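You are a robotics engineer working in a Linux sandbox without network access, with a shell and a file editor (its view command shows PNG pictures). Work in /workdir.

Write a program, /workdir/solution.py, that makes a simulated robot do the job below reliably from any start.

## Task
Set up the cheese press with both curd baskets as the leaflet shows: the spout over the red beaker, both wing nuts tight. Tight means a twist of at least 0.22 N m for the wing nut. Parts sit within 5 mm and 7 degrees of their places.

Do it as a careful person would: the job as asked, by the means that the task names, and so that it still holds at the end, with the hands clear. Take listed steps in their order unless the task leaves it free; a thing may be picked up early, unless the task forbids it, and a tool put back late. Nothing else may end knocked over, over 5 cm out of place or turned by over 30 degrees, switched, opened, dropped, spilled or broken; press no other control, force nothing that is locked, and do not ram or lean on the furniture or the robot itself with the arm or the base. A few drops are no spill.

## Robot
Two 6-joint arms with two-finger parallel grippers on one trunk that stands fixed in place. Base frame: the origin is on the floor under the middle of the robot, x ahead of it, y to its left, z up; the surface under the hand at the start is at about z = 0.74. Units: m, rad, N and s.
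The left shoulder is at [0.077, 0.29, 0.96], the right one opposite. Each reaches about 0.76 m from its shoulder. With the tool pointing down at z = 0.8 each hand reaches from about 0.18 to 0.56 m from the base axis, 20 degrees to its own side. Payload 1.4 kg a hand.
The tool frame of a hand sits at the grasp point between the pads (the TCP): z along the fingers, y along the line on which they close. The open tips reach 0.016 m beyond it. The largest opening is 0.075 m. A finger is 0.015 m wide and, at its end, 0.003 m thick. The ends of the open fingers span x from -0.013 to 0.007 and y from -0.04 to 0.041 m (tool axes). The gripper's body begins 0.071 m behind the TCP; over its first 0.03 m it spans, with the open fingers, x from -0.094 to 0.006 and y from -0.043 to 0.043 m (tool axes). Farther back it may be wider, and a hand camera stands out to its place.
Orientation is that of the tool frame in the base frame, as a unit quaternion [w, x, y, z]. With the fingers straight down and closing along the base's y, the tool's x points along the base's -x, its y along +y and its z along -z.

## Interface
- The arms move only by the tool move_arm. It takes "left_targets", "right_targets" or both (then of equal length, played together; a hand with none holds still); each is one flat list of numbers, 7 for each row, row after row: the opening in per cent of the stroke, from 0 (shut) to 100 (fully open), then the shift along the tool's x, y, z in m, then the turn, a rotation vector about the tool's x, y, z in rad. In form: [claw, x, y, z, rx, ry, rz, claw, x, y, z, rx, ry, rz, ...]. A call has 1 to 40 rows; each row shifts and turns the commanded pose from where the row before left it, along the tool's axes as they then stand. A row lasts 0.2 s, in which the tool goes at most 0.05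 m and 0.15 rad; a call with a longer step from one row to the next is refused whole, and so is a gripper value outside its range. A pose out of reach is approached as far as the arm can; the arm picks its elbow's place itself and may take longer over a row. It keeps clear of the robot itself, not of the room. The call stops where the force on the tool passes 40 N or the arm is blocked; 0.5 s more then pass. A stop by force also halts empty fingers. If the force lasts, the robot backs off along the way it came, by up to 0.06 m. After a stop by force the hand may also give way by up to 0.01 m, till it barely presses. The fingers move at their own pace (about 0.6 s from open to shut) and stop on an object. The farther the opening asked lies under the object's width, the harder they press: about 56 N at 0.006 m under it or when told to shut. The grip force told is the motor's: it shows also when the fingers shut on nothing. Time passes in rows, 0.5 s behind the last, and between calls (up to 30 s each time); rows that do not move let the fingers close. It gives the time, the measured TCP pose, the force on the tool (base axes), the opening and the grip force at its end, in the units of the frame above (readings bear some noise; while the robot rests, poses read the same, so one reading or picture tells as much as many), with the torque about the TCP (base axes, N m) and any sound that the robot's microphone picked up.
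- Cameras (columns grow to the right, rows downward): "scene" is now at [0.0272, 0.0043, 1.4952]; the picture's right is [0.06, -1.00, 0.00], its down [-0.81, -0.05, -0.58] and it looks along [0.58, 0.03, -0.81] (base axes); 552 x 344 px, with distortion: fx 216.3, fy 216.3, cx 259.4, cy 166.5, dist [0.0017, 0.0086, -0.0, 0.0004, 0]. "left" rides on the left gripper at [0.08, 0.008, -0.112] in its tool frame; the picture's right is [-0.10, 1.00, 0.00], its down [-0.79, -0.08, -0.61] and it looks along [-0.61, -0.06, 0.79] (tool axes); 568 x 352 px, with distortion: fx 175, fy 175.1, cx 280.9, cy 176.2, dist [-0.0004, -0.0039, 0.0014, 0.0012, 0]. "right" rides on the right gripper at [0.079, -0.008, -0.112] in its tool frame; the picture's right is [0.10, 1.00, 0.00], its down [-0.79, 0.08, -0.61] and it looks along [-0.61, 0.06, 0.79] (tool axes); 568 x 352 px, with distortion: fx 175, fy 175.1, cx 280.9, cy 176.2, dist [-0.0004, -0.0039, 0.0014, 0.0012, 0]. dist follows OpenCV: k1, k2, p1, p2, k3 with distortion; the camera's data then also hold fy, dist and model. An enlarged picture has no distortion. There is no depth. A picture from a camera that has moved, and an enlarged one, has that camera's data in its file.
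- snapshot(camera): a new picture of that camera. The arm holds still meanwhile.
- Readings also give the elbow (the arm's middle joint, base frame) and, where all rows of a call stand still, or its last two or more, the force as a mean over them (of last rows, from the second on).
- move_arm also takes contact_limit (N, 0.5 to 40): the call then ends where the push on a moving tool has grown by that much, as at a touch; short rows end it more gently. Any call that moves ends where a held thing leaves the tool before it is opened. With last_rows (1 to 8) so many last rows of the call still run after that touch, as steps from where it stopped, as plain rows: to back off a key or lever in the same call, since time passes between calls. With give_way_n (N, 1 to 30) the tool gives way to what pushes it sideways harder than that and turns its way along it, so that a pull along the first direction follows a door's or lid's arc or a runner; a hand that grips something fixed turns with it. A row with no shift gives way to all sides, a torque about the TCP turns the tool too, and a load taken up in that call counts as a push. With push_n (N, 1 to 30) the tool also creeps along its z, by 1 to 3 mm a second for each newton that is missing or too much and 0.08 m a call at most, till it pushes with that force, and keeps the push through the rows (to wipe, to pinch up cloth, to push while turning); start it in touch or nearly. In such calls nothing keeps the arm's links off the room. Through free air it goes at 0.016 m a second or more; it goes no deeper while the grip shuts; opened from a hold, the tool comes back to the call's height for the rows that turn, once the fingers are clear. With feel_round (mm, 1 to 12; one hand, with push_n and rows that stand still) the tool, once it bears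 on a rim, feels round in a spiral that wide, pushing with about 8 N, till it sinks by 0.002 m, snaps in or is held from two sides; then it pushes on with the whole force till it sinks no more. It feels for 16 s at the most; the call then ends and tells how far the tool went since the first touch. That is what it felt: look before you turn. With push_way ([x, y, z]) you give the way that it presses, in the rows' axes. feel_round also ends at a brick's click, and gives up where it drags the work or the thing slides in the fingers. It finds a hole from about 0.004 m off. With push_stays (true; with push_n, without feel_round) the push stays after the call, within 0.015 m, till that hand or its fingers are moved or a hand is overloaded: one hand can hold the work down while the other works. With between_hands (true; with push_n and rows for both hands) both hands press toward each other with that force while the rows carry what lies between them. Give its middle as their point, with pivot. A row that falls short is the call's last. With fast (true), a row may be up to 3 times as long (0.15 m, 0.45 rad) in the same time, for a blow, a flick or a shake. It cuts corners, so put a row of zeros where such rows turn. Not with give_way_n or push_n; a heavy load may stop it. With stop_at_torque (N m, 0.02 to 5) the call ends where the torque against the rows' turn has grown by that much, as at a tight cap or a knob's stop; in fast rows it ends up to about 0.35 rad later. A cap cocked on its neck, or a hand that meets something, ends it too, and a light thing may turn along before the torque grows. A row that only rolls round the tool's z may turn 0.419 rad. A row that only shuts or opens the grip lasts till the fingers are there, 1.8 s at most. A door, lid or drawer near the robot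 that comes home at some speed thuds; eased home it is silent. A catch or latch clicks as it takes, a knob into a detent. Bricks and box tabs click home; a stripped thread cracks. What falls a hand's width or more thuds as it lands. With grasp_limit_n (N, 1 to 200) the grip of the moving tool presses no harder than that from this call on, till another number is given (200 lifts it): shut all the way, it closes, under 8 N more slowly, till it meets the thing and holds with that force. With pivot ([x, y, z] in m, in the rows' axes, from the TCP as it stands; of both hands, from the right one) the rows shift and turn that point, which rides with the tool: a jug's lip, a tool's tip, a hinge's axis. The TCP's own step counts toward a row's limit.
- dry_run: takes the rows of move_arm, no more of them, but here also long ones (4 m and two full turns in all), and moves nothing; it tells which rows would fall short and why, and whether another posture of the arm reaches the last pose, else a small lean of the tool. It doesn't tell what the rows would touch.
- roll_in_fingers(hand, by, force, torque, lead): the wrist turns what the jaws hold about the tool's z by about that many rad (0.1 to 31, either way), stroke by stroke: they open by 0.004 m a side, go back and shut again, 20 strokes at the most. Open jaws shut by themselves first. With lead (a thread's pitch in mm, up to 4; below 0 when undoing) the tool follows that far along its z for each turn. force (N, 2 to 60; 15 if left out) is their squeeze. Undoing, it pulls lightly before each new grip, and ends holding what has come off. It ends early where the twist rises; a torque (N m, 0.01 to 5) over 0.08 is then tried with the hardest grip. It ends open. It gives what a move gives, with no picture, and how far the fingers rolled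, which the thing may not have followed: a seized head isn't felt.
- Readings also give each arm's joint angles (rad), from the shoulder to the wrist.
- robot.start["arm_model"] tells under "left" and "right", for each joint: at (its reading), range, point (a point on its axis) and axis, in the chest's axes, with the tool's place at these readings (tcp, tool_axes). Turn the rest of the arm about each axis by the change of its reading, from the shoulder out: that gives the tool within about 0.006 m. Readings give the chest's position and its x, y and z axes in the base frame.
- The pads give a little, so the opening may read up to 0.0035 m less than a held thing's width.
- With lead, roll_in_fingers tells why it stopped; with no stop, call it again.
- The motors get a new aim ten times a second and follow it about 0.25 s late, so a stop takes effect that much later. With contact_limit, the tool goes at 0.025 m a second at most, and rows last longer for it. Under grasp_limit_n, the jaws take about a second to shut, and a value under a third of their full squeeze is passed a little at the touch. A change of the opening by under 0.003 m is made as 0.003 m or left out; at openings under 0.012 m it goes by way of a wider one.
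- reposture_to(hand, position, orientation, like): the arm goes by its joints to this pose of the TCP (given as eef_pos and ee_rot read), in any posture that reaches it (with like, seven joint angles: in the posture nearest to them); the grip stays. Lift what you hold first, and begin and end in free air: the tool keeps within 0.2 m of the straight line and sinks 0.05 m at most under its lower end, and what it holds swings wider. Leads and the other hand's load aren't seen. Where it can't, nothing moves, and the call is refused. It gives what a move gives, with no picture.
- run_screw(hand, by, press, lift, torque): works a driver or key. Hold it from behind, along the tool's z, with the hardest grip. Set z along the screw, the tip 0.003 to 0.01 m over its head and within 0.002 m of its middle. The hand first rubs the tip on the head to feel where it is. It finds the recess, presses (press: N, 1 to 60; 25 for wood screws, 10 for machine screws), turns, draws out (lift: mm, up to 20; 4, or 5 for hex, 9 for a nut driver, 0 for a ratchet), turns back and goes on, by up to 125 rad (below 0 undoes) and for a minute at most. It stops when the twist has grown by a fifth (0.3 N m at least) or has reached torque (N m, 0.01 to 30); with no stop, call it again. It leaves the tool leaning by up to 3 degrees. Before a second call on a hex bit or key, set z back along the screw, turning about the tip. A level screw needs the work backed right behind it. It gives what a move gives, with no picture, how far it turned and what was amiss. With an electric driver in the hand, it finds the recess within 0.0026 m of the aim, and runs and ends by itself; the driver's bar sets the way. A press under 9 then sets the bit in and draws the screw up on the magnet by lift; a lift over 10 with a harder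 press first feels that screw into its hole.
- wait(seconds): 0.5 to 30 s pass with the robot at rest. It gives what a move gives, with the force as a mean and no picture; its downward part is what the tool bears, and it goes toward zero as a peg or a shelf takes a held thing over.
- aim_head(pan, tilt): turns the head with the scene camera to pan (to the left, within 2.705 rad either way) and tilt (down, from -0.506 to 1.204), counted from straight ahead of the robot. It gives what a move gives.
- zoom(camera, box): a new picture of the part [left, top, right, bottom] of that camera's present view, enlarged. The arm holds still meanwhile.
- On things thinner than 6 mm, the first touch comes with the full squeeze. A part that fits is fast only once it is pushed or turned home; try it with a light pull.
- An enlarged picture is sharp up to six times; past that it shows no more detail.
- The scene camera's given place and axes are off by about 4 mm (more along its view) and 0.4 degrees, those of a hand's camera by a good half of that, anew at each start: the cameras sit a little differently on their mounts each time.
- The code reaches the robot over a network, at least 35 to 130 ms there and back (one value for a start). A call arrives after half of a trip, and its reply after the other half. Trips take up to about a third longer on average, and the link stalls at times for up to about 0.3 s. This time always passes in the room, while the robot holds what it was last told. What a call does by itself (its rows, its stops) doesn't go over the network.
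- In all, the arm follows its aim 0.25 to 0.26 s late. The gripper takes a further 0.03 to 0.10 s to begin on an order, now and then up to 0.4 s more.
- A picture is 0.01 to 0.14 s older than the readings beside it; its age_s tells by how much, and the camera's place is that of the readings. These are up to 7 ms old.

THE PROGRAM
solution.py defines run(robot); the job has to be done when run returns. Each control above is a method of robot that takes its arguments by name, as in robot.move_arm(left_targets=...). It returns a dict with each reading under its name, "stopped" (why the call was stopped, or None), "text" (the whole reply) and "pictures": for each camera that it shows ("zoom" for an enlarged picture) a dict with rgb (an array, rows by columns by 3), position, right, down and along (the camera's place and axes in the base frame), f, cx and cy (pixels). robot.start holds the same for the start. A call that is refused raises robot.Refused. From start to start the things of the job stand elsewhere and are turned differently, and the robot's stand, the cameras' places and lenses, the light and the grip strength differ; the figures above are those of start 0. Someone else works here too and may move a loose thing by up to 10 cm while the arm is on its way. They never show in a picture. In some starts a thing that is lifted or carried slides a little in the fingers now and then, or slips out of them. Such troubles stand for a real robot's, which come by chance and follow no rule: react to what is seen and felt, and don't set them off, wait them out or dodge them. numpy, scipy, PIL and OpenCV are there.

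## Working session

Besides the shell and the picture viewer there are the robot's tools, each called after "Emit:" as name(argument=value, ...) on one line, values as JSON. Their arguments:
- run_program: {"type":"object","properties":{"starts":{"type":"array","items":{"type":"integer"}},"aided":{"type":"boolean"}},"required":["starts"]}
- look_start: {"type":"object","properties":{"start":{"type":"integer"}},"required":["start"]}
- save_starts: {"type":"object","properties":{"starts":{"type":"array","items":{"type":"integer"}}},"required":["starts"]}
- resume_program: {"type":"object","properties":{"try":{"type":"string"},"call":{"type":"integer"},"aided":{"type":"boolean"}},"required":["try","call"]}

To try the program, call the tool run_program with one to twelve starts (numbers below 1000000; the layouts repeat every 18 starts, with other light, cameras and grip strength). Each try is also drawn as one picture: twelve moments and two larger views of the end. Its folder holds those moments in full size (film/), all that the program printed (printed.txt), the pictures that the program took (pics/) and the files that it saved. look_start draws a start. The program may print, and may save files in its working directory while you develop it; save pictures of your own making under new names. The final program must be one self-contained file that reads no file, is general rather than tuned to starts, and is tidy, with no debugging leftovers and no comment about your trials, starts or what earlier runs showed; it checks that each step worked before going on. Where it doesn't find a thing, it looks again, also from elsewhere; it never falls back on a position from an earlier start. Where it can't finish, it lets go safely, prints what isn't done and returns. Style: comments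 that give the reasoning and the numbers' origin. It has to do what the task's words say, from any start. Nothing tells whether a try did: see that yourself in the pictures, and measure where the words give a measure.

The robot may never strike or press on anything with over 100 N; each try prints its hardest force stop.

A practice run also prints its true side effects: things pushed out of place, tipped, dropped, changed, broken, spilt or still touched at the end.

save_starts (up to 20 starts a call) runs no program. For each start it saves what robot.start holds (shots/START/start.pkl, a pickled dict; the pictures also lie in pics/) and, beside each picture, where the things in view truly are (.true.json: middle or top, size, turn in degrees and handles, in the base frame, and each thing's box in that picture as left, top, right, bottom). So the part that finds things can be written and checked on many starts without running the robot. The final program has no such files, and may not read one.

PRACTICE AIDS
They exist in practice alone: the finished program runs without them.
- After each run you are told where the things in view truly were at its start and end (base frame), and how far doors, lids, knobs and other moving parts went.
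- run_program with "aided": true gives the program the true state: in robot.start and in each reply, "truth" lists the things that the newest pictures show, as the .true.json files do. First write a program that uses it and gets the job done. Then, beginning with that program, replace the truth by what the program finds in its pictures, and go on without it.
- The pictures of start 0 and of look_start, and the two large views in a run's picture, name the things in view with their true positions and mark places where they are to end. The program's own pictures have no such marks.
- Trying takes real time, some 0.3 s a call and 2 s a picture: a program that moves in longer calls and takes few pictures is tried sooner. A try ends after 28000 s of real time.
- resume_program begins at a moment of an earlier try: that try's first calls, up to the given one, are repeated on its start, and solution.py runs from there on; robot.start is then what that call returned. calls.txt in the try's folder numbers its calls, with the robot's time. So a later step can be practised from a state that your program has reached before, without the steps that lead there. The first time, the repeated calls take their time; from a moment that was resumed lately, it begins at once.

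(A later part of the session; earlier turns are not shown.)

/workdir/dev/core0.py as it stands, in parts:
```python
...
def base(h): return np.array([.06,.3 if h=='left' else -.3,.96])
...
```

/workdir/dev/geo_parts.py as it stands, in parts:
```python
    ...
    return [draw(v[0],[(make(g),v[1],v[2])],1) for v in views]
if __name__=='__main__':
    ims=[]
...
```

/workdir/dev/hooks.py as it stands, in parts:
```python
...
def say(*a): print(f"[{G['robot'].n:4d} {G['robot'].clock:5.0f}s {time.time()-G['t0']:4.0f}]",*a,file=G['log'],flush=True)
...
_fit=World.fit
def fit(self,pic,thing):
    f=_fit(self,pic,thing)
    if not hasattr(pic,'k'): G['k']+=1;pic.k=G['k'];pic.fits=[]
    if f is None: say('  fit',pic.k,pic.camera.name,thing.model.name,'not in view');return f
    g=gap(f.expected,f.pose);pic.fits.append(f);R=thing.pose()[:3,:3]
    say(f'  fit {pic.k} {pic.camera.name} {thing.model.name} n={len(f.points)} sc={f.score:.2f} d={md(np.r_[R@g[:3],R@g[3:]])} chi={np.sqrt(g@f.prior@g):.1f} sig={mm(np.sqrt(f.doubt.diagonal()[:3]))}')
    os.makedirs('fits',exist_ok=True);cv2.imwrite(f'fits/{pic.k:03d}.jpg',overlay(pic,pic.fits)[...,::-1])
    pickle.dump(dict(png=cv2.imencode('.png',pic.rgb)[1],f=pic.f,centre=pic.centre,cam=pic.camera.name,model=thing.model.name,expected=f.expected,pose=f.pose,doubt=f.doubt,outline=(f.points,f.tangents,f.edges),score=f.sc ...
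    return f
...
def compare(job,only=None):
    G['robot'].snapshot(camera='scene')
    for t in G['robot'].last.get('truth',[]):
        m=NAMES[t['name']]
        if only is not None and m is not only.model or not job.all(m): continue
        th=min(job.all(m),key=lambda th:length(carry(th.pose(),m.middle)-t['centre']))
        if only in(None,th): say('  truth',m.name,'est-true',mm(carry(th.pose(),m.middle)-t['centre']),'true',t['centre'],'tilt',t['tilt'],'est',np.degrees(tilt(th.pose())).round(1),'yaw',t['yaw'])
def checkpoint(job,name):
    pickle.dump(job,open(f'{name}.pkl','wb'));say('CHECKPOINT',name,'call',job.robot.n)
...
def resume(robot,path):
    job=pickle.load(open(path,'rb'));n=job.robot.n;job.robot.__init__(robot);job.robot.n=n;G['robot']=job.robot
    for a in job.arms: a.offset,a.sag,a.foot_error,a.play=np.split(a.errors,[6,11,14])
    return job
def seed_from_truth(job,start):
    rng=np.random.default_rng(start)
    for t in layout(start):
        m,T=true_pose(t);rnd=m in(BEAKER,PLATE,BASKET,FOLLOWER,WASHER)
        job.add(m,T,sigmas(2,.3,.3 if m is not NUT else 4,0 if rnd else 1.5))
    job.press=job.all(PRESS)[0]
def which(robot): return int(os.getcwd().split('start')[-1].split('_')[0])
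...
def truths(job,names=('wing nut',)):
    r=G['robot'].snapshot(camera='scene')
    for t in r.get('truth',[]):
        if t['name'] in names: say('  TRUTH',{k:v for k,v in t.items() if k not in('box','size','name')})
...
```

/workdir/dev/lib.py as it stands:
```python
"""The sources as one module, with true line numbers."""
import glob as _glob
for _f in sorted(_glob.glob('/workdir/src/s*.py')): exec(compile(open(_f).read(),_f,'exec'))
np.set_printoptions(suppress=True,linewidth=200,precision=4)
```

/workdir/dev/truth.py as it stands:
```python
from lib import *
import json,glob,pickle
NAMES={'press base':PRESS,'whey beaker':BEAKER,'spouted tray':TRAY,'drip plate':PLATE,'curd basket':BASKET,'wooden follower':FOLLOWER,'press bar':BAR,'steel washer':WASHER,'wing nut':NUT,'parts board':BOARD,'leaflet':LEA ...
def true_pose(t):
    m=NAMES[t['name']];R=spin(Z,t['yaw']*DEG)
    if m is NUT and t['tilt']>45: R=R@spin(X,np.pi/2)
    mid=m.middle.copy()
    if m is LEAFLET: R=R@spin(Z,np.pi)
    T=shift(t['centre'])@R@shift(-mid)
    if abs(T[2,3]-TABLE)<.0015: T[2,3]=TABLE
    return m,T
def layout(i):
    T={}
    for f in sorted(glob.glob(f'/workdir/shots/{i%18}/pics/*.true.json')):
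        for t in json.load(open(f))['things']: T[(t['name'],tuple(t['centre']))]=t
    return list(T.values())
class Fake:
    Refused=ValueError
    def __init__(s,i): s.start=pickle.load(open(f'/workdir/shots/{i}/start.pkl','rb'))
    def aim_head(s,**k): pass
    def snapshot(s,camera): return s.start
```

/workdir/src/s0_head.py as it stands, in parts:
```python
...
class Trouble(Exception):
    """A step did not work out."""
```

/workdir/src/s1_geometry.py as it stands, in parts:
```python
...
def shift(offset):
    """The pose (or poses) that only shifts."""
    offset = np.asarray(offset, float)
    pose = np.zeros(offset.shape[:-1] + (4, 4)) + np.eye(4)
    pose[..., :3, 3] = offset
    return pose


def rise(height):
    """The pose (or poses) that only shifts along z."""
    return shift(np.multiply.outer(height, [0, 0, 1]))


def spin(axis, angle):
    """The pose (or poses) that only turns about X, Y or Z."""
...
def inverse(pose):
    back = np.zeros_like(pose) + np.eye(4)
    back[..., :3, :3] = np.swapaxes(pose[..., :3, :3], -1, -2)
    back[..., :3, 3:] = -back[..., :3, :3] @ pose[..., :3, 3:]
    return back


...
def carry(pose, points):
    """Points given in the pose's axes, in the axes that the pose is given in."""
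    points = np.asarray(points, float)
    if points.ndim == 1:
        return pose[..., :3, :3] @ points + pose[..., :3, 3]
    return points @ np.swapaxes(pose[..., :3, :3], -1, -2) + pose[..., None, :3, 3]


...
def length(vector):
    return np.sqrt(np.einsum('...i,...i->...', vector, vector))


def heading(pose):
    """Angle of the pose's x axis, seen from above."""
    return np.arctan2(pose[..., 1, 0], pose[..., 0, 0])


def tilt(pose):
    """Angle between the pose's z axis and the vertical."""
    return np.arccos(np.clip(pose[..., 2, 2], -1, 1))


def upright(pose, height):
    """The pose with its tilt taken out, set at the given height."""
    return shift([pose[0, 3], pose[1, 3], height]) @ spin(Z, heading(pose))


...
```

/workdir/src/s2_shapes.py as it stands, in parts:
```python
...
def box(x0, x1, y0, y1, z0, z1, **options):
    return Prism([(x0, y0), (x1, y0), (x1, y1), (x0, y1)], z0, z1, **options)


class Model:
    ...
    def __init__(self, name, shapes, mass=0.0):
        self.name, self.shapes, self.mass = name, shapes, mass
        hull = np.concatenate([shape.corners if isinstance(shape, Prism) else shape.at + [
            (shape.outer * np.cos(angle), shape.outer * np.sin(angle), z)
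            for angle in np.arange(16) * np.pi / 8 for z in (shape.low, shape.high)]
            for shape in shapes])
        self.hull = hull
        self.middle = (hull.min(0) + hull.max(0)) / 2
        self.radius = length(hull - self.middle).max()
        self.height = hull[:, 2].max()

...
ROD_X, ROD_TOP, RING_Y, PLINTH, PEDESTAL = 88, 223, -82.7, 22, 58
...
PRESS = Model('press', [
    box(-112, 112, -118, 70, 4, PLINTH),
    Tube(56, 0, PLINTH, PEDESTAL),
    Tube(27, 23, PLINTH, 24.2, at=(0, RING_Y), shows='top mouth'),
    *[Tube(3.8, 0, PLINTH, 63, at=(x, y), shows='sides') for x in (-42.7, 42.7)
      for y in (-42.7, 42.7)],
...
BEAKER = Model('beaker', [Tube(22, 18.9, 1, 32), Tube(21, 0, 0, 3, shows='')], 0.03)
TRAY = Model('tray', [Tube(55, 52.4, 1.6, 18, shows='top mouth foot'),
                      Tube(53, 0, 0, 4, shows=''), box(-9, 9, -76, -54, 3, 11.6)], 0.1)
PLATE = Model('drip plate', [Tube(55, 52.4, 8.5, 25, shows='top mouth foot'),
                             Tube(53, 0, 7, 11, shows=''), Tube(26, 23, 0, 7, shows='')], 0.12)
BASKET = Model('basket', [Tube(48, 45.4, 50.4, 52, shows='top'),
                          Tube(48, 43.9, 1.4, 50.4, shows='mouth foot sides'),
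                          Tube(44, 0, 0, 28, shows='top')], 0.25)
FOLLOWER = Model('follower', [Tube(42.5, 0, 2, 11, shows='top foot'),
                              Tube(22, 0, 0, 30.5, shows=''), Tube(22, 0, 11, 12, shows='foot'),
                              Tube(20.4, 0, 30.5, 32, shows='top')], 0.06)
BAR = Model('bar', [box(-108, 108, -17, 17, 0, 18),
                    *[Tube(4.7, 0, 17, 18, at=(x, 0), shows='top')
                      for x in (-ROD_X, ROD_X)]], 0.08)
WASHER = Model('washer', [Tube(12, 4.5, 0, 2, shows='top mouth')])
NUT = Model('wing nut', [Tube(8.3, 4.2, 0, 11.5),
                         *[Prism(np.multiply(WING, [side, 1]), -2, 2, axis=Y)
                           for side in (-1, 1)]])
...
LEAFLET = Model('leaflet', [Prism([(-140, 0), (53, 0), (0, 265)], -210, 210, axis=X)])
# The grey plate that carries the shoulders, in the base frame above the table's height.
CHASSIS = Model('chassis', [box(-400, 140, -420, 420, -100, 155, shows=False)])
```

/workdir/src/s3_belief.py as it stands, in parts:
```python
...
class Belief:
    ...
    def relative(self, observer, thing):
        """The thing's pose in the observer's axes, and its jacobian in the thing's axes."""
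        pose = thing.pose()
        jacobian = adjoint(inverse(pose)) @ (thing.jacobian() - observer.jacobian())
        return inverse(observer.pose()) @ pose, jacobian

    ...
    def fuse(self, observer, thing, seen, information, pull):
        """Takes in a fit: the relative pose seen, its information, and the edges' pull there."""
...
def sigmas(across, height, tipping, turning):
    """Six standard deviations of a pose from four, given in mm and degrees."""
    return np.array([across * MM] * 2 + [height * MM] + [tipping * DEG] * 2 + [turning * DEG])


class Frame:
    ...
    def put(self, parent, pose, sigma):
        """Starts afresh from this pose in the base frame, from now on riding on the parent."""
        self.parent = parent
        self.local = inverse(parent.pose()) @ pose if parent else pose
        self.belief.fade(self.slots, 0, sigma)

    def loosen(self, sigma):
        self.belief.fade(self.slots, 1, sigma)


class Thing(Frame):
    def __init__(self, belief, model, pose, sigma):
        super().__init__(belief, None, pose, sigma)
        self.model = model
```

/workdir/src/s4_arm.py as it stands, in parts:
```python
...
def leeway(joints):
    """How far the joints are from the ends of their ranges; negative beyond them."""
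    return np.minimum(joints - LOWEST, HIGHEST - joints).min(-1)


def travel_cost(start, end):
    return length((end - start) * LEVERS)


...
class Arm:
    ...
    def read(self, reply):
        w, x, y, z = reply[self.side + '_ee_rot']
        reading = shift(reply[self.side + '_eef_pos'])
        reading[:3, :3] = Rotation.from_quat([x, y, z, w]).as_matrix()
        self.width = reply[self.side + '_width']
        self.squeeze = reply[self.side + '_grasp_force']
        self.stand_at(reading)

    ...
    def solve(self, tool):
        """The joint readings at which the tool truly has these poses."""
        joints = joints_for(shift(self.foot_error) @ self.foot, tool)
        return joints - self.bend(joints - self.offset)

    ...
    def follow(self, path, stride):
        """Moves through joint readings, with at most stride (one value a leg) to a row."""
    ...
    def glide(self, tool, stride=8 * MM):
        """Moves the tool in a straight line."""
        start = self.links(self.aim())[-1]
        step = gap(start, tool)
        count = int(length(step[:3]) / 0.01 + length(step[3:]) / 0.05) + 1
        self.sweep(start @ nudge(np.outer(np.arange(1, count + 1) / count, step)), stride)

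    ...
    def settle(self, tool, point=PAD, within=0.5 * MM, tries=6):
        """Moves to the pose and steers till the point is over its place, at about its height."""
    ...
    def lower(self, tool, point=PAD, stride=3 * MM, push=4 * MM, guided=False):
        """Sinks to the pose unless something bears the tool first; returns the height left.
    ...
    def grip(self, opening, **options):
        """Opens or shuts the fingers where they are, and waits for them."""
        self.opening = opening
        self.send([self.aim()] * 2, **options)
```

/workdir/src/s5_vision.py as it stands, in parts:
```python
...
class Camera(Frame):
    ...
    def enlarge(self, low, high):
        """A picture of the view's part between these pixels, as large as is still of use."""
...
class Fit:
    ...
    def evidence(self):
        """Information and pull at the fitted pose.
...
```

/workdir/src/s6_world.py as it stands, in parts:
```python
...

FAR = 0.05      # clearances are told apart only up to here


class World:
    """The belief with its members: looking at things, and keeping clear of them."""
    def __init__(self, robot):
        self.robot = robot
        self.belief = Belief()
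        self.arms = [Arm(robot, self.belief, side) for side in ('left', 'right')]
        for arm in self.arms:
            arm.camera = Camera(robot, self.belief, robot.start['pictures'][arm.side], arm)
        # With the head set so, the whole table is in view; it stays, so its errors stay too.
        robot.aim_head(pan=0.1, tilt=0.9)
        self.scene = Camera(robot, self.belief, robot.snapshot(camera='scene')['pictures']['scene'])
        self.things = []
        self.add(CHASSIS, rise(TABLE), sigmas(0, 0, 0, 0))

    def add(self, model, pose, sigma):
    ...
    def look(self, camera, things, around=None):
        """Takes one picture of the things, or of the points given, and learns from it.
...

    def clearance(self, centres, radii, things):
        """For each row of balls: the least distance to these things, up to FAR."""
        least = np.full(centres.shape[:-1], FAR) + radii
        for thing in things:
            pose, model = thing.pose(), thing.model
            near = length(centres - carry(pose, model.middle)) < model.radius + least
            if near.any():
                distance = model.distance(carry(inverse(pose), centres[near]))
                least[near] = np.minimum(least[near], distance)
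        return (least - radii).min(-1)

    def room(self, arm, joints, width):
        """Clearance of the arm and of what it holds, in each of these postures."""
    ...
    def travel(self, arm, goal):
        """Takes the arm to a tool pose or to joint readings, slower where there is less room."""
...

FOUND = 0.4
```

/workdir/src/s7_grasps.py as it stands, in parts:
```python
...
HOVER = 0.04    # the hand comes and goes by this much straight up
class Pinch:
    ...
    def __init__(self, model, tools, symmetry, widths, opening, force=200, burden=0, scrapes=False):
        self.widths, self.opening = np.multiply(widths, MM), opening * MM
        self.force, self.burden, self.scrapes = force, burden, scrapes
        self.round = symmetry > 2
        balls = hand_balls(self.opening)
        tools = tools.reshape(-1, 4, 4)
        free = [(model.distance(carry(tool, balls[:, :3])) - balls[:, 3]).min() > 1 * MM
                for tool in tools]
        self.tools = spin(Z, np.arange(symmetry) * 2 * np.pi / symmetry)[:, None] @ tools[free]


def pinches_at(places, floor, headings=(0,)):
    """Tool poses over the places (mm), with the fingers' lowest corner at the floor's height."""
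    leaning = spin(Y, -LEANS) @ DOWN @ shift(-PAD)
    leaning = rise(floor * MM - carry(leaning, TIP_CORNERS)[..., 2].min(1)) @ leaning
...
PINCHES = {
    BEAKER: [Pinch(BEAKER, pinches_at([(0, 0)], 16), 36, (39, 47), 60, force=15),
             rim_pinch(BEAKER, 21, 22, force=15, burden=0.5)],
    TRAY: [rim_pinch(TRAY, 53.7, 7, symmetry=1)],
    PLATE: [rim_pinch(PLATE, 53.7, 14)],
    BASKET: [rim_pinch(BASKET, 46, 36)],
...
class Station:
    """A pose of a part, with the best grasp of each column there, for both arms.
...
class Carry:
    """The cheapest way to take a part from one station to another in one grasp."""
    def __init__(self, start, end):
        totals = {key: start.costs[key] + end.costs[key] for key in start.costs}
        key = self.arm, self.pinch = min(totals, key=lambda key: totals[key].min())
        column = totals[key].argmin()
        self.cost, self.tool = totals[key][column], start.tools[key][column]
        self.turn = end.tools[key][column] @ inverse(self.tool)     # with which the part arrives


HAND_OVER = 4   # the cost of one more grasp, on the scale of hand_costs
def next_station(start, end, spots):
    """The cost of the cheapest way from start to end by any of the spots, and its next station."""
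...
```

```bash
cd /workdir; python - <<'E'
p='src/s6_world.py';s=open(p).read()
a=s.index('    def fit(self');b=s.index('    def clearance(')
s=s[:a]+'''    def fit(self, picture, thing, jolt=np.zeros(6)):
        outline, _ = self.outline(picture.camera, thing, picture)
        if len(outline[0]) < 18:
            return None
        return Fit(picture, self.belief.relative(picture.camera, thing)[0],
                   self.belief.doubt(picture.camera, thing) + np.diag(jolt ** 2), outline)

    def recognise(self, picture, thing):
        """Fits the thing and learns from it.  A clearly better fit farther off means a jolt."""
        fit = self.fit(picture, thing)
        if not fit:
            return None
        if fit.score < 2 * FOUND:
            jolt = thing.doubts(*(SLIDE if thing.parent in self.arms else PUSH))
            jolted = self.fit(picture, thing, jolt)
            if jolted.score > max(fit.score + 0.12, FOUND):
                thing.loosen(jolt)
                fit = jolted
        if fit.score > FOUND:
            self.belief.fuse(picture.camera, thing, fit.pose, *fit.evidence())
        return fit.score

    def sees(self, camera, thing):
        return (self.look(camera, [thing])[0] or 0) > FOUND

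'''+s[b:]
s=s.replace('''\n\nFOUND = 0.4\n''','\n\n')
s=s.replace('''FAR = 0.05      # clearances are told apart only up to here
''','''FAR = 0.05      # clearances are told apart only up to here
FOUND = 0.4     # a true fit finds 0.55 to 0.95 of a part's edges, a chance one under 0.3
SLIDE, PUSH = (4, 4, 7, 7), (4, 1, 1, 5)    # jolts in the fingers and at rest, as for sigmas()
''')
open(p,'w').write(s)
p='src/s3_belief.py';s=open(p).read()
s=s.replace('''        self.model = model

''','''        self.model = model

    def doubts(self, across, height, tipping, turning):
        """As sigmas(), but a round part's turn cannot be seen, so it is left as it is."""
        return sigmas(across, height, tipping, 0 if self.model.round else turning)

''')
open(p,'w').write(s)
p='src/s2_shapes.py';s=open(p).read()
s=s.replace('''        self.hull = hull
''','''        self.hull = hull
        self.round = all(isinstance(shape, Tube) for shape in shapes)
''')
s=s.replace("box(-400, 140, -420","box(-400, 157, -420")
open(p,'w').write(s)
p='src/s7_grasps.py';s=open(p).read()
s=s.replace("        self.round = symmetry > 2\n","")
s=s.replace('''        self.turn = end.tools[key][column] @ inverse(self.tool)     # with which the part arrives
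''','''        self.turn = end.tools[key][column] @ inverse(self.tool)     # with which the part arrives
        self.origin = start.pose
''')
open(p,'w').write(s)
p='dev/hooks.py';s=open(p).read()
s=s.replace("def fit(self,pic,thing):\n    f=_fit(self,pic,thing)","def fit(self,pic,thing,*jolt):\n    f=_fit(self,pic,thing,*jolt)\n    if jolt and f.score<pic.fits[-1].score+.06: return f")
s=s.replace("say(f'  fit {pic.k} {pic.camera.name}","say(f'  {\"JOLT\" if jolt else \"fit\"} {pic.k} {pic.camera.name}")
s=s.replace("    job.press=job.all(PRESS)[0]","    job.press=job.all(PRESS)[0];job.ground=np.array([t.pose()[:3,3] for t in job.things[1:] if t.model is not LEAFLET])")
open(p,'w').write(s)
E
cat > src/s9_job.py <<'E'
# ---------------------------------------------------------------------------- the job

class Seat:
    """Where a part is to go: a pose on the base, which is the press or the table.

    The part has a close fit from entry (mm) above it, and is let go at drop above it.  Inside a
    support it can only be play off that support's middle.  rods are those it goes down on.
    """

    def __init__(self, base, place, entry=3, support=None, play=None, drop=0, rods=(), **freedom):
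        self.base, self.place, self.support, self.play = base, place, support, play
        self.entry, self.drop, self.rods, self.freedom = entry * MM, drop * MM, rods, freedom
        self.guides = [guide for guide in (support, base) if guide and guide.model is not CHASSIS]

    def pose(self):
        place = self.place.copy()
        if self.play:
            off = (inverse(self.base.pose()) @ self.support.pose())[:2, 3]
            place[:2, 3] = off * max(0, 1 - self.play * MM / (length(off) + 1e-9))
        return self.base.pose() @ place

    def station(self, world, thing):
        station = Station(world, thing, rise(self.drop) @ self.pose(),
                          max(self.entry - self.drop + 0.018, 0.03), **self.freedom)
        station.seat = self
        return station

    def holds(self, thing):
        """Whether the part sits here, by 3.5 mm and 5 degrees of the task's 5 and 7."""
        off = inverse(self.base.pose() @ self.place) @ thing.pose()
        askew = abs(heading(off)) if thing.model is TRAY else 0
        return length(off[:3, 3]) < 3.5 * MM and max(tilt(off), askew) < 5 * DEG


class Job(World):

    def all(self, model):
        return [thing for thing in self.things if thing.model is model]

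    def park(self, arm):
        """Swings the arm out to its side, where it hides nothing on the table."""
        if travel_cost(arm.joints, parked(arm)) > 0.03:
            self.travel(arm, parked(arm))

    def unfold(self):
        """Raises both hands straight up, then parks them, before anything has been seen."""
        for arm in self.arms:
            raised = arm.joints - [0, 0.5, 0, 0, 0, 0]
            for goal in (raised, np.r_[parked(arm)[0], raised[1:]], parked(arm)):
                arm.follow(np.linspace(arm.aim(), goal, 20)[1:], 40 * MM)

    def viewpoints(self, arm, point, distance, room, count=600):
        """Random postures in which the arm's camera looks at the point from about that far."""
        bearing = np.arctan2(*(point - arm.foot[:3, 3])[1::-1])
        tools = (spin(Z, bearing + RANDOM.normal(0, 0.6, count))
                 @ spin(Y, -RANDOM.uniform(-0.3, 0.8, count)) @ DOWN
                 @ spin(Z, RANDOM.normal(0, 0.6, count)))
        # The point is to lie in the picture's upper half, which the hand does not fill.
        sight = RANDOM.normal([0, -0.3, 1], [0.25, 0.15, 0], (count, 3))
        sight *= (distance * RANDOM.uniform(0.8, 1.25, count) / length(sight))[:, None]
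        tools[:, :3, 3] = point - (tools @ arm.camera.local @ shift(sight))[:, :3, 3]
        joints = arm.solve(tools)
        joints = joints[leeway(joints) > 0.08]
        return joints[self.room(arm, joints, arm.opening) > room] if len(joints) else joints

    def calibrate(self, arm):
        """Learns the arm's errors by looking at the press from where they show most."""
        here = arm.joints
        for view in range(6):
            choices = self.viewpoints(arm, carry(self.press.pose(), [0, 0, 0.08]), 0.32,
                                      0.049 if view < 2 else 0.035)[:40]
            worth = []
            for joints in choices:
                here, arm.joints = arm.joints, joints
                doubt = self.belief.doubt(arm.camera, self.press).diagonal()
                seen = self.outline(arm.camera, self.press)[1]
                arm.joints = here
                worth.append(np.sqrt(doubt[:3].sum() + 0.04 * doubt[3:].sum()) * seen ** 2
                             / (1 + travel_cost(here, joints)))
            self.travel(arm, choices[np.argmax(worth)])
            self.look(arm.camera, [self.press])

    def spots(self, thing, rested, count):
        """Seats on free table, among the places where parts have stood.

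        The part stands upright there, or lies as it did when it rested in the given pose.
        """
        model, others = thing.model, [other for other in self.things if other is not thing]
        corners = self.ground[RANDOM.integers(len(self.ground), size=(20 * count, 3))]
        places = np.einsum('ni,nij->nj', RANDOM.dirichlet([1, 1, 1], len(corners)), corners)
        poses = spin(Z, RANDOM.uniform(-np.pi, np.pi, len(places)))
        if tilt(rested) > 1:
            poses[::2] = poses[::2] @ rested
        poses[:, :3, 3] = places * [1, 1, 0]
        poses = rise(TABLE - carry(poses, model.hull)[..., 2].min(1)) @ poses
        shares = np.linspace(0, 1, 4)[:, None, None]
        points = (model.middle + shares * (model.hull - model.middle)).reshape(-1, 3)
        free = self.clearance(carry(poses, points), 0, others) > 0.025
        return [Seat(self.table, rise(-TABLE) @ pose) for pose in poses[free][:count]]

    def plan(self, things, seat):
        """Which of the parts to take, how, and whither: to the seat, or first to a spot."""
        spots = []
        for count in (0, 60, 120, 240):
            choices = []
            for thing in things:
                start = Station(self, thing, thing.pose())
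                spots = [spot.station(self, thing)
                         for spot in self.spots(thing, thing.pose(), count)] if count else []
                cost, station = next_station(start, seat.station(self, thing), spots)
                choices.append((cost, thing, start, station))
            cost, thing, start, station = min(choices, key=lambda choice: choice[0])
            if cost < (np.inf if count else 2.5 * HAND_OVER):
                return thing, Carry(start, station), station.seat
        raise Trouble(f'neither arm can bring the {thing.model.name} to its place')

    def pick_up(self, thing, way):
        arm, name = way.arm, thing.model.name

        def tool(height):
            return rise(height) @ thing.pose() @ way.tool

        self.park(self.arms[arm is self.arms[0]])
        arm.opening = way.pinch.opening
        self.travel(arm, tool(HOVER))
        for height in (HOVER, 0.022):
            arm.settle(tool(height), within=2 * MM)
            if not self.sees(arm.camera, thing):
                raise Trouble(f'the {name} is not where it was')
        arm.settle(tool(0.018), within=1 * MM)
        floor = -4 * MM if way.pinch.scrapes else 0
        if arm.lower(tool(floor), stride=5 * MM) + floor > 3 * MM:
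            raise Trouble(f'the fingers met something on their way round the {name}')
        arm.grip(0, grasp_limit_n=way.pinch.force)
        if not way.pinch.fits(arm.width):
            raise Trouble(f'the fingers missed the {name}')
        thing.put(arm, thing.pose(), thing.doubts(1.5, 1.5, 3, 3))
        arm.held, arm.way = thing, way
        arm.glide(rise(HOVER) @ arm.pose())
        self.look(arm.camera, [thing])

    def watch(self, arm, seat, cameras):
        """Looks at the held part together with what it has to fit."""
        thing = arm.held
        thing.loosen(thing.doubts(0.3, 0.3, 0.5, 0.3))
        tips = [carry(self.press.pose(), [x * MM, 0, ROD_TOP * MM]) for x in seat.rods]
        views = [tip + 0.025 * np.r_[np.eye(3), -np.eye(3)] for tip in tips] or [np.concatenate(
            [carry(pose, thing.model.hull) for pose in (thing.pose(), seat.pose())])]
        scores = [self.look(camera, [thing] + seat.guides, around=view)[0] or 0
                  for camera in cameras for view in views]
        if max(scores) < FOUND:
            raise Trouble(f'the {thing.model.name} is not seen in the hand')

    def set_down(self, arm, seat, turn):
        """Lines the held part up over its seat, lowers it, and lets go once it is seen there."""
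        thing = arm.held

        def tool(height, aside=(0, 0)):
            return shift([*aside, height]) @ seat.pose() @ turn @ inverse(thing.local)

        self.travel(arm, tool(seat.entry + 0.022))
        arm.settle(tool(seat.entry + 0.02), thing.local[:3, 3], within=1.5 * MM)
        self.watch(arm, seat, [arm.camera, self.scene])
        for attempt in range(6):
            arm.settle(tool(seat.entry + 0.008), thing.local[:3, 3], within=1 * MM)
            self.watch(arm, seat, [arm.camera, self.scene])
            # If it catches twice, the aim may be off: then try a millimetre to each side.
            aside = (attempt > 1) * MM * spin(Z, attempt * np.pi / 2)[:2, 0]
            point = thing.local[:3, 3]
            arm.settle(tool(seat.entry + 0.004, aside), point, within=0.5 * MM)
            if seat.entry > 0.01 and arm.lower(tool(seat.entry - 4 * MM, aside), point,
                                               stride=1.5 * MM if seat.rods else 3 * MM) > 2 * MM:
                continue
            arm.lower(tool(seat.drop or -3 * MM), point, guided=bool(seat.rods))
            self.watch(arm, seat, [arm.camera])
            off = inverse(seat.pose() @ turn) @ thing.pose()
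            if thing.pose()[2, 3] < seat.pose()[2, 3] + seat.drop + 3 * MM and (
                    length(off[:2, 3]) < 4 * MM):
                return self.let_go(arm, seat)
        raise Trouble(f'the {thing.model.name} does not go into its place')

    def let_go(self, arm, seat):
        thing = arm.held
        arm.glide(rise(1 * MM) @ arm.pose())
        pose = thing.pose()
        if seat.drop:
            pose = upright(pose, seat.pose()[2, 3])
        arm.grip(arm.way.pinch.opening)
        arm.held = None
        thing.put(seat.base, pose, thing.doubts(1.5, 1.5, 1.5, 2))
        arm.glide(rise(HOVER) @ arm.pose())
        return any([self.sees(camera, thing) for camera in (arm.camera, self.scene)])


def parked(arm):
    return np.array([1.5 * arm.sign, 0, -0.1, -0.3, 0, 0])
E
python - <<'E'
p='/workdir/src/s7_grasps.py';s=open(p).read()
s=s.replace('''@ tools[free]

''','''@ tools[free]

    def fits(self, width):
        return self.widths[0] < width < self.widths[1]

''',1)
open(p,'w').write(s)
p='/workdir/src/s6_world.py';s=open(p).read()
s=s.replace("        self.add(CHASSIS,","        self.table = self.add(CHASSIS,")
open(p,'w').write(s)
E
cat > dev/plan_test.py <<'E'
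from truth import *
import time,sys
def seats(press):
    def S(x,y,z,*a,**k): return Seat(press,shift(np.array([x,y,z])*MM),*a,**k)
    return [(BEAKER,S(0,RING_Y,22,3)),(TRAY,S(0,0,58,7)),(BASKET,S(0,0,62,14)),(FOLLOWER,S(0,0,90,24)),(PLATE,S(0,0,115,7)),(BASKET,S(0,0,126,14)),(FOLLOWER,S(0,0,154,24)),(BAR,S(0,0,186,37)),
     *[(WASHER,S(x,0,204,19,drop=7,tips=(0,-10,10,-20,20))) for x in(88,-88)],*[(NUT,S(x,0,212,11,spins=range(0,180,15))) for x in(88,-88)]]
if __name__=='__main__':
  for i in map(int,sys.argv[1:]) if sys.argv[1:] else range(18):
    t0=time.time();w=Job(Fake(i))
    for t in layout(i): w.add(*true_pose(t),sigmas(1,1,1,1))
    w.press=w.all(PRESS)[0];w.ground=np.array([t.pose()[:3,3] for t in w.things[1:] if t.model is not LEAFLET]);done=[];out=[]
    for m,seat in seats(w.press):
        things=[t for t in w.all(m) if t not in done];legs=[]
        for leg in range(5):
            try: th,c,to=w.plan(things,seat)
            except Trouble: legs.append('FAIL');break
            lean=lambda T:f'{np.degrees(np.arcsin(-T[2,0])):.0f}'
            legs.append(f"{c.arm.side[0]}{PINCHES[m].index(c.pinch)}/{c.cost:.1f}/{lean(th.pose()@c.tool)}>{lean(to.pose()@c.turn@c.tool)}")
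            th.local=to.pose()@(c.turn if m is not WASHER else np.eye(4));things=[th]
            if to is seat: break
        done.append(th)
        if len(legs)>1 or c.cost>3 or 'FAIL' in legs: out.append(m.name[:3]+':'+'+'.join(legs))
    print(i,' '.join(out),'%.0fs'%(time.time()-t0),flush=True)
E
cd dev; time python plan_test.py
```

```text
0 bar:r0/0.3/0>0+l0/1.0/20>20 win:r0/4.1/-10>80 win:r0/0.6/20>20+l0/2.4/30>-60 6s
1 was:r0/3.1/45>45 win:r0/0.4/0>0+r0/2.4/-20>70 4s
2 win:FAIL 9s
3 bar:r0/0.3/0>0+l1/1.9/35>35 win:r0/0.4/0>0+l0/2.1/40>-50 6s
4 bar:r0/0.3/0>0+l0/1.9/35>35 win:l0/0.8/20>20+l0/2.3/-20>70 win:l1/2.3/0>0+l0/2.1/40>-50 7s
5  3s
6 bar:r0/0.4/10>10+r3/4.1/50>50 was:r0/3.9/50>60 win:r0/3.5/20>-70 win:r0/3.8/0>90 4s
7 bar:FAIL was:r0/3.3/50>60 win:r0/5.0/20>70 9s
8 bar:r0/0.4/0>0+l0/1.4/20>20 win:l0/3.7/0>90 4s
9 win:r0/0.5/10>10+l0/2.3/30>-60 4s
10 win:FAIL 8s
11 bar:r2/3.2/50>50 was:r0/4.0/50>60 win:l0/1.2/30>30+r0/2.4/-20>70 3s
12 bar:r0/0.9/0>0+l0/1.0/20>20 4s
13 bar:r3/4.7/50>50 was:r0/5.0/45>65 win:r0/0.4/0>0+r0/2.5/-20>70 win:r0/1.6/40>40+l0/2.1/40>-50 5s
14 bar:r0/0.4/0>0+l0/1.1/10>10 win:r1/3.8/-20>-20+l0/3.0/-10>80 5s
15 bar:r0/0.5/10>10+l0/2.0/35>35 win:r0/4.0/10>80 4s
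16 was:r0/3.6/45>55 win:r0/0.9/30>30+r0/2.3/-20>70 4s
17 win:FAIL 9s
real	1m38.482s
user	2m37.890s
sys	0m0.998s
```

```bash
cd /workdir; cat > solution.py <<'E'
import sys;sys.path.insert(0,'/workdir/dev')
from hooks import *
def run(robot):
    job=resume(robot,'/workdir/runs/019_start1/up.pkl');P=job.press
    job.table=job.things[0];job.ground=np.array([true_pose(t)[1][:3,3] for t in layout(1)])
    arm=job.arms[1];out=[]
    for k,(p,lean,h) in enumerate((((.25,-.15,.80),10,0),((.27,-.40,.80),0,0),((.25,-.40,.95),0,0))):
        job.travel(arm,shift(p)@spin(Z,h*DEG)@spin(Y,-lean*DEG)@DOWN)
        pic=arm.camera.enlarge([0,0],arm.camera.size);out.append((pic.rgb,pic.f,pic.centre,arm.camera.pose()))
        cv2.imwrite(f'plate{k}.jpg',pic.rgb[...,::-1])
    job.park(arm)
    pic=job.scene.enlarge([0,0],job.scene.size);out.append((pic.rgb,pic.f,pic.centre,job.scene.pose()));cv2.imwrite(f'plate3.jpg',pic.rgb[...,::-1])
    pickle.dump(out,open('plate.pkl','wb'))
    checkpoint(job,'a')
    seat=Seat(P,shift([-.088,0,.204]),19,support=job.all(BAR)[0],drop=7,rods=[-88],tips=(0,-10,10,-20,20))
    th=min(job.all(WASHER),key=lambda t:t.pose()[2,3])
    try:
        th,way,to=job.plan([th],seat);say('plan',way.arm.side,way.cost,to is seat)
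        job.pick_up(th,way);r=job.set_down(way.arm,to,way.turn);say('placed',r,seat.holds(th));truths(job,['steel washer'])
        checkpoint(job,'washer')
        seat=Seat(P,shift([-.088,0,.212]),11,support=job.all(BAR)[0],rods=[-88],spins=range(0,180,15))
        th=min(job.all(NUT),key=lambda t:t.pose()[2,3])
        for leg in range(3):
            th,way,to=job.plan([th],seat);say('plan',way.arm.side,way.cost,to is seat,to.pose()[:3,3])
            job.pick_up(th,way);compare(job,th);r=job.set_down(way.arm,to,way.turn);say('placed',r,to.holds(th));compare(job,th)
            checkpoint(job,f'nut{leg}')
            if to is seat: break
    except Trouble as e: say('TROUBLE',e)
E
```

```text
(no output)
```

Emit:
resume_program(try="019_start1", call=822, aided=true)

```text
start 1: the program ran to its end; ended at 1068 s after 150 calls; force stops 0; side effects: none; picture: runs/020_start1/film.png
truly, at the start (base frame, m): press base middle [0.451, 0.06, 0.851], turned -175.0 degrees; whey beaker middle [0.286, 0.012, 0.756], turned -163.0 degrees; spouted tray middle [0.298, -0.145, 0.749], turned -156.0 degrees; drip plate middle [0.519, -0.15, 0.752], turned -104.0 degrees; curd basket middle [0.287, 0.241, 0.766], turned 110.0 degrees; wooden follower middle [0.28, 0.418, 0.756], turned -92.0 degrees; curd basket middle [0.487, 0.249, 0.766], turned 9.0 degrees; wooden follower middle [0.559, 0.427, 0.756], turned -32.0 degrees; press bar middle [0.548, -0.377, 0.749], turned -176.0 degrees; steel washer middle [0.36, -0.291, 0.757], turned -93.0 degrees; steel washer middle [0.407, -0.293, 0.757], turned -93.0 degrees; wing nut middle [0.492, -0.257, 0.748], turned -90.0 degrees; wing nut middle [0.312, -0.288, 0.759], turned -93.0 degrees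; parts board middle [0.335, -0.289, 0.748], turned -93.0 degrees
truly, at the end (base frame, m): press base middle [0.45, 0.059, 0.851], turned -175.0 degrees; whey beaker middle [0.446, 0.118, 0.779], turned 35.0 degrees; spouted tray middle [0.451, 0.045, 0.807], turned -175.0 degrees; drip plate middle [0.454, 0.036, 0.867], turned -128.0 degrees; curd basket middle [0.452, 0.034, 0.828], turned -120.0 degrees; curd basket middle [0.453, 0.034, 0.892], turned -11.0 degrees; wooden follower middle [0.452, 0.034, 0.91], turned -86.0 degrees; press bar middle [0.453, 0.035, 0.935], turned -175.0 degrees; steel washer middle [0.539, 0.043, 0.946], turned -122.0 degrees; wing nut middle [0.348, -0.186, 0.748], turned 94.0 degrees; wing nut middle [0.365, 0.028, 0.957], turned 57.0 degrees; parts board middle [0.335, -0.289, 0.748], turned -93.0 degrees
```

```bash
cd /workdir; grep -v steer runs/020_start1/log.txt | cut -c1-170 | tail -75; rm -f view/*; python tools/mont.py view/c.png 2 1.5 runs/020_start1/plate?.jpg
```

```text
[ 859   968s  520]   fit 7 scene bar n=148 sc=0.87 d=[-0.  -0.4  0.1] [ 0.   0.  -0.1] chi=4.0 sig=[0.2 0.1 0.2]
[ 859   968s  520]   fit 7 scene press not in view
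[ 865   973s  527] settle right miss [0.1 0.1 1. ] 0.15
[ 873   980s  537] lower right above -3.7 miss [1.5 0.1 3.7] F [6.1, 5.1, 2.1]
[ 874   980s  538] lower right above -0.3 miss [0.7 0.9 0.3] F [9.9, 8.6, 2.9]
[ 875   980s  539]   fit 8 right washer n=74 sc=0.87 d=[ 0.2  0.1 -0. ] [-0.1 -0.   0. ] chi=0.4 sig=[1.  0.4 0.4]
[ 875   980s  539]   fit 8 right bar n=241 sc=0.71 d=[ 0.3 -0.2  0.4] [-0.2 -0.2  0.1] chi=2.6 sig=[0.5 0.5 0.5]
[ 875   980s  539]   JOLT 8 right bar n=241 sc=0.77 d=[-1.2 -2.9  1.3] [-0.5 -0.   1.1] chi=1.5 sig=[4.  4.  1.1]
[ 875   980s  539]   fit 8 right press n=55 sc=0.70 d=[ 0.2 -0.2 -0. ] [ 0.   0.  -0.1] chi=2.2 sig=[0.5 0.5 0.2]
[ 877   983s  545] grip right 36.0 -> 36.5 0.0N
[ 879   985s  547]   fit 9 right washer n=89 sc=0.80 d=[-0.4 -0.4  0.8] [ 0.3 -0.  -0. ] chi=0.6 sig=[1.6 1.7 1.7]
[ 880   985s  548]   fit 10 scene washer n=33 sc=0.73 d=[ 0.4 -0.2  0.4] [ 0.  -0.1 -0. ] chi=0.9 sig=[1.1 0.7 0.9]
[ 880   985s  548] placed True True
[ 881   985s  548]   TRUTH {'centre': [0.539, 0.043, 0.946], 'yaw': -122.0, 'tilt': 1, 'foot_top_z': [0.945, 0.947]}
[ 881   985s  548]   TRUTH {'centre': [0.365, 0.027, 0.944], 'yaw': -111.0, 'tilt': 1, 'foot_top_z': [0.943, 0.945]}
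[ 881   985s  548] CHECKPOINT washer call 881
[ 881   985s  550] plan right 0.3701809842978901 False [ 0.5062 -0.3149  0.7483]
[ 882   990s  552] travel right to [ 0.492 -0.252  0.803] q [ 0.13  0.93 -0.41 -0.55 -0.06 -0.11]
[ 884   992s  552] settle right miss [-0.5 -0.9 -2.6] 0.54
[ 885   992s  553]   fit 11 right wing nut n=211 sc=0.65 d=[-0.5 -1.3 -2.4] [-1.3  0.4  0. ] chi=1.5 sig=[2.3 2.1 1.3]
[ 886   994s  554] settle right miss [ 1.  -0.4 -0.5] 0.24
[ 887   994s  554]   fit 12 right wing nut n=257 sc=0.62 d=[-0.2  1.8 -0.2] [0.3 0.9 0. ] chi=5.3 sig=[0.4 0.5 0.4]
[ 889   996s  555] settle right miss [0.1 0.7 0.8] 0.12
[ 893   999s  557] lower right above -1.0 miss [-1.7  0.9  1. ] F [9.6, 1.9, -1.6]
[ 894  1001s  558] grip right 0.0 -> 42.9 32.2N
[ 896  1002s  560]   fit 13 right wing nut n=250 sc=0.67 d=[ 0.6  0.5 -0.7] [-2.9  0.5 -1.8] chi=1.3 sig=[1.5 1.6 1.5]
[ 897  1002s  561]   truth wing nut est-true [ 0.7 -0.2 -3.4] true [0.49, -0.256, 0.781] tilt 90 est 89.2 yaw -90.0
[ 898  1006s  563] travel right to [ 0.5   -0.325  0.779] q [ 0.07  0.9  -0.24 -0.63 -0.06  1.35]
[ 901  1008s  565] settle right miss [-1.3  0.2  1.3] 0.38
[ 902  1008s  566]   fit 14 right wing nut n=244 sc=0.64 d=[-0.1 -0.4  0.5] [1.  0.1 0.2] chi=2.0 sig=[0.3 0.5 0.4]
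[ 903  1008s  567]   fit 15 scene wing nut not in view
[ 906  1011s  569] settle right miss [ 0.2 -0.  -1.1] 0.18
[ 907  1011s  570]   fit 16 right wing nut n=240 sc=0.63 d=[-0.  -0.2  0.2] [ 0.3 -0.   0. ] chi=0.9 sig=[0.3 0.4 0.4]
[ 908  1011s  571]   fit 17 scene wing nut not in view
[ 915  1017s  575] settle right miss [0.2 0.7 1. ] 0.22
[ 921  1022s  580] lower right above 0.3 miss [-0.2  0.1 -0.3] F [-0.7, -0.5, 2.4]
[ 922  1022s  581]   fit 18 right wing nut n=238 sc=0.62 d=[-0.  -0.2  0.3] [ 0.2 -0.1  0.1] chi=0.9 sig=[0.3 0.4 0.4]
[ 924  1025s  582] grip right 58.0 -> 57.9 0.0N
[ 926  1026s  584]   fit 19 right wing nut n=217 sc=0.60 d=[ 2.7 -0.8 -2.3] [ 0.4  6.7 -0.7] chi=4.0 sig=[1.9 1.7 1.9]
[ 927  1026s  585]   fit 20 scene wing nut n=30 sc=0.56 d=[ 2.8 -1.1  2. ] [-0.1  0.   0.1] chi=3.2 sig=[1.1 0.9 0.9]
[ 927  1026s  585]   JOLT 20 scene wing nut n=30 sc=0.65 d=[ 0.4 -1.3  3.9] [0.1 2.7 0.2] chi=1.5 sig=[4.1 4.1 1.4]
[ 927  1026s  585] placed True True
[ 928  1026s  585]   truth wing nut est-true [-0.4 -0.7 -1.4] true [0.507, -0.327, 0.748] tilt 90 est 89.4 yaw -9.0
[ 928  1026s  585] CHECKPOINT nut0 call 928
[ 928  1026s  586] plan right 1.3315626652737587 False [ 0.3377 -0.1867  0.7482]
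[ 929  1032s  588] travel right to [ 0.507 -0.324  0.798] q [-0.03  0.97 -0.45 -0.56 -0.08 -0.14]
[ 931  1034s  589] settle right miss [ 0.5 -1.7  0.4] 0.26
[ 932  1034s  590]   fit 21 right wing nut n=240 sc=0.55 d=[ 0.9 -1.2 -0.9] [1.  1.7 0.5] chi=4.0 sig=[1.1 0.9 0.9]
[ 932  1034s  590]   JOLT 21 right wing nut n=240 sc=0.68 d=[ 0.3 -1.1 -3.4] [1.8 9.  1.3] chi=2.5 sig=[4.1 4.1 1.4]
[ 933  1035s  590] settle right miss [0.5 0.2 0.3] 0.33
[ 934  1035s  591]   fit 22 right wing nut n=270 sc=0.63 d=[-1.4  0.5 -1.5] [0.7 0.1 0.1] chi=3.0 sig=[1.  1.  0.8]
[ 938  1039s  593] settle right miss [-0.1  0.  -1.9] 0.19
[ 943  1043s  595] lower right above 0.3 miss [-0.4 -0.2 -0.3] F [-3.8, 0.5, 0.7]
[ 944  1045s  596] grip right 0.0 -> 14.1 32.6N
[ 946  1047s  599]   fit 23 right wing nut n=245 sc=0.41 d=[ 2.6 -6.6  2.2] [0.4 5.1 0.4] chi=5.2 sig=[1.5 1.6 1.5]
[ 946  1047s  599]   JOLT 23 right wing nut n=245 sc=0.59 d=[-0.7 -6.5  0.1] [-8.5 -1.5 18.5] chi=3.1 sig=[4.3 4.3 4.3]
[ 947  1047s  600]   truth wing nut est-true [ 0.  -2.  -3.4] true [0.508, -0.333, 0.788] tilt 92 est 82.1 yaw 12.0
[ 948  1051s  604] travel right to [ 0.34  -0.188  0.78 ] q [ 0.47  0.61  0.32 -0.78  0.03  0.88]
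[ 951  1054s  606] settle right miss [-0.4 -1.3 -0.2] 0.39
[ 952  1054s  607]   fit 24 right wing nut n=159 sc=0.52 d=[ 0.4  0.  -0.2] [-0.1  1.  -0.5] chi=2.4 sig=[0.5 0.5 0.3]
[ 952  1054s  607]   JOLT 24 right wing nut n=159 sc=0.72 d=[-0.8 -1.7  2.2] [-2.   8.3  3.5] chi=1.5 sig=[4. 4. 4.]
[ 953  1054s  607]   fit 25 scene wing nut not in view
[ 956  1057s  610] settle right miss [ 0.6  0.  -0.2] 0.21
[ 957  1057s  611]   fit 26 right wing nut n=164 sc=0.76 d=[-0.  -0.   0.2] [-0.2  0.4 -0.2] chi=0.8 sig=[0.4 0.4 0.3]
[ 958  1057s  611]   fit 27 scene wing nut not in view
[ 959  1058s  612] settle right miss [-0.3 -0.1 -1.4] 0.18
[ 965  1063s  617] lower right above 2.7 miss [-0.4  0.3 -2.7] F [2.2, 3.2, 3.4]
[ 966  1063s  618]   fit 28 right wing nut n=163 sc=0.72 d=[-0.   0.1  0.1] [-0.2  0.3 -0.2] chi=0.8 sig=[0.4 0.4 0.3]
[ 968  1065s  620] grip right 42.0 -> 42.0 0.1N
[ 970  1067s  621]   fit 29 right wing nut n=208 sc=0.70 d=[-0.6  1.2 -1.9] [-8.1 -1.4 -0.3] chi=4.4 sig=[1.8 1.6 1.9]
[ 971  1067s  622]   fit 30 scene wing nut not in view
[ 971  1067s  622] placed True True
[ 972  1067s  622]   truth wing nut est-true [-0.2 -0.1 -0.8] true [0.348, -0.186, 0.748] tilt 90 est 89.7 yaw 94.0
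[ 972  1067s  622] CHECKPOINT nut1 call 972
[ 972  1067s  627] TROUBLE neither arm can bring the wing nut to its place
```

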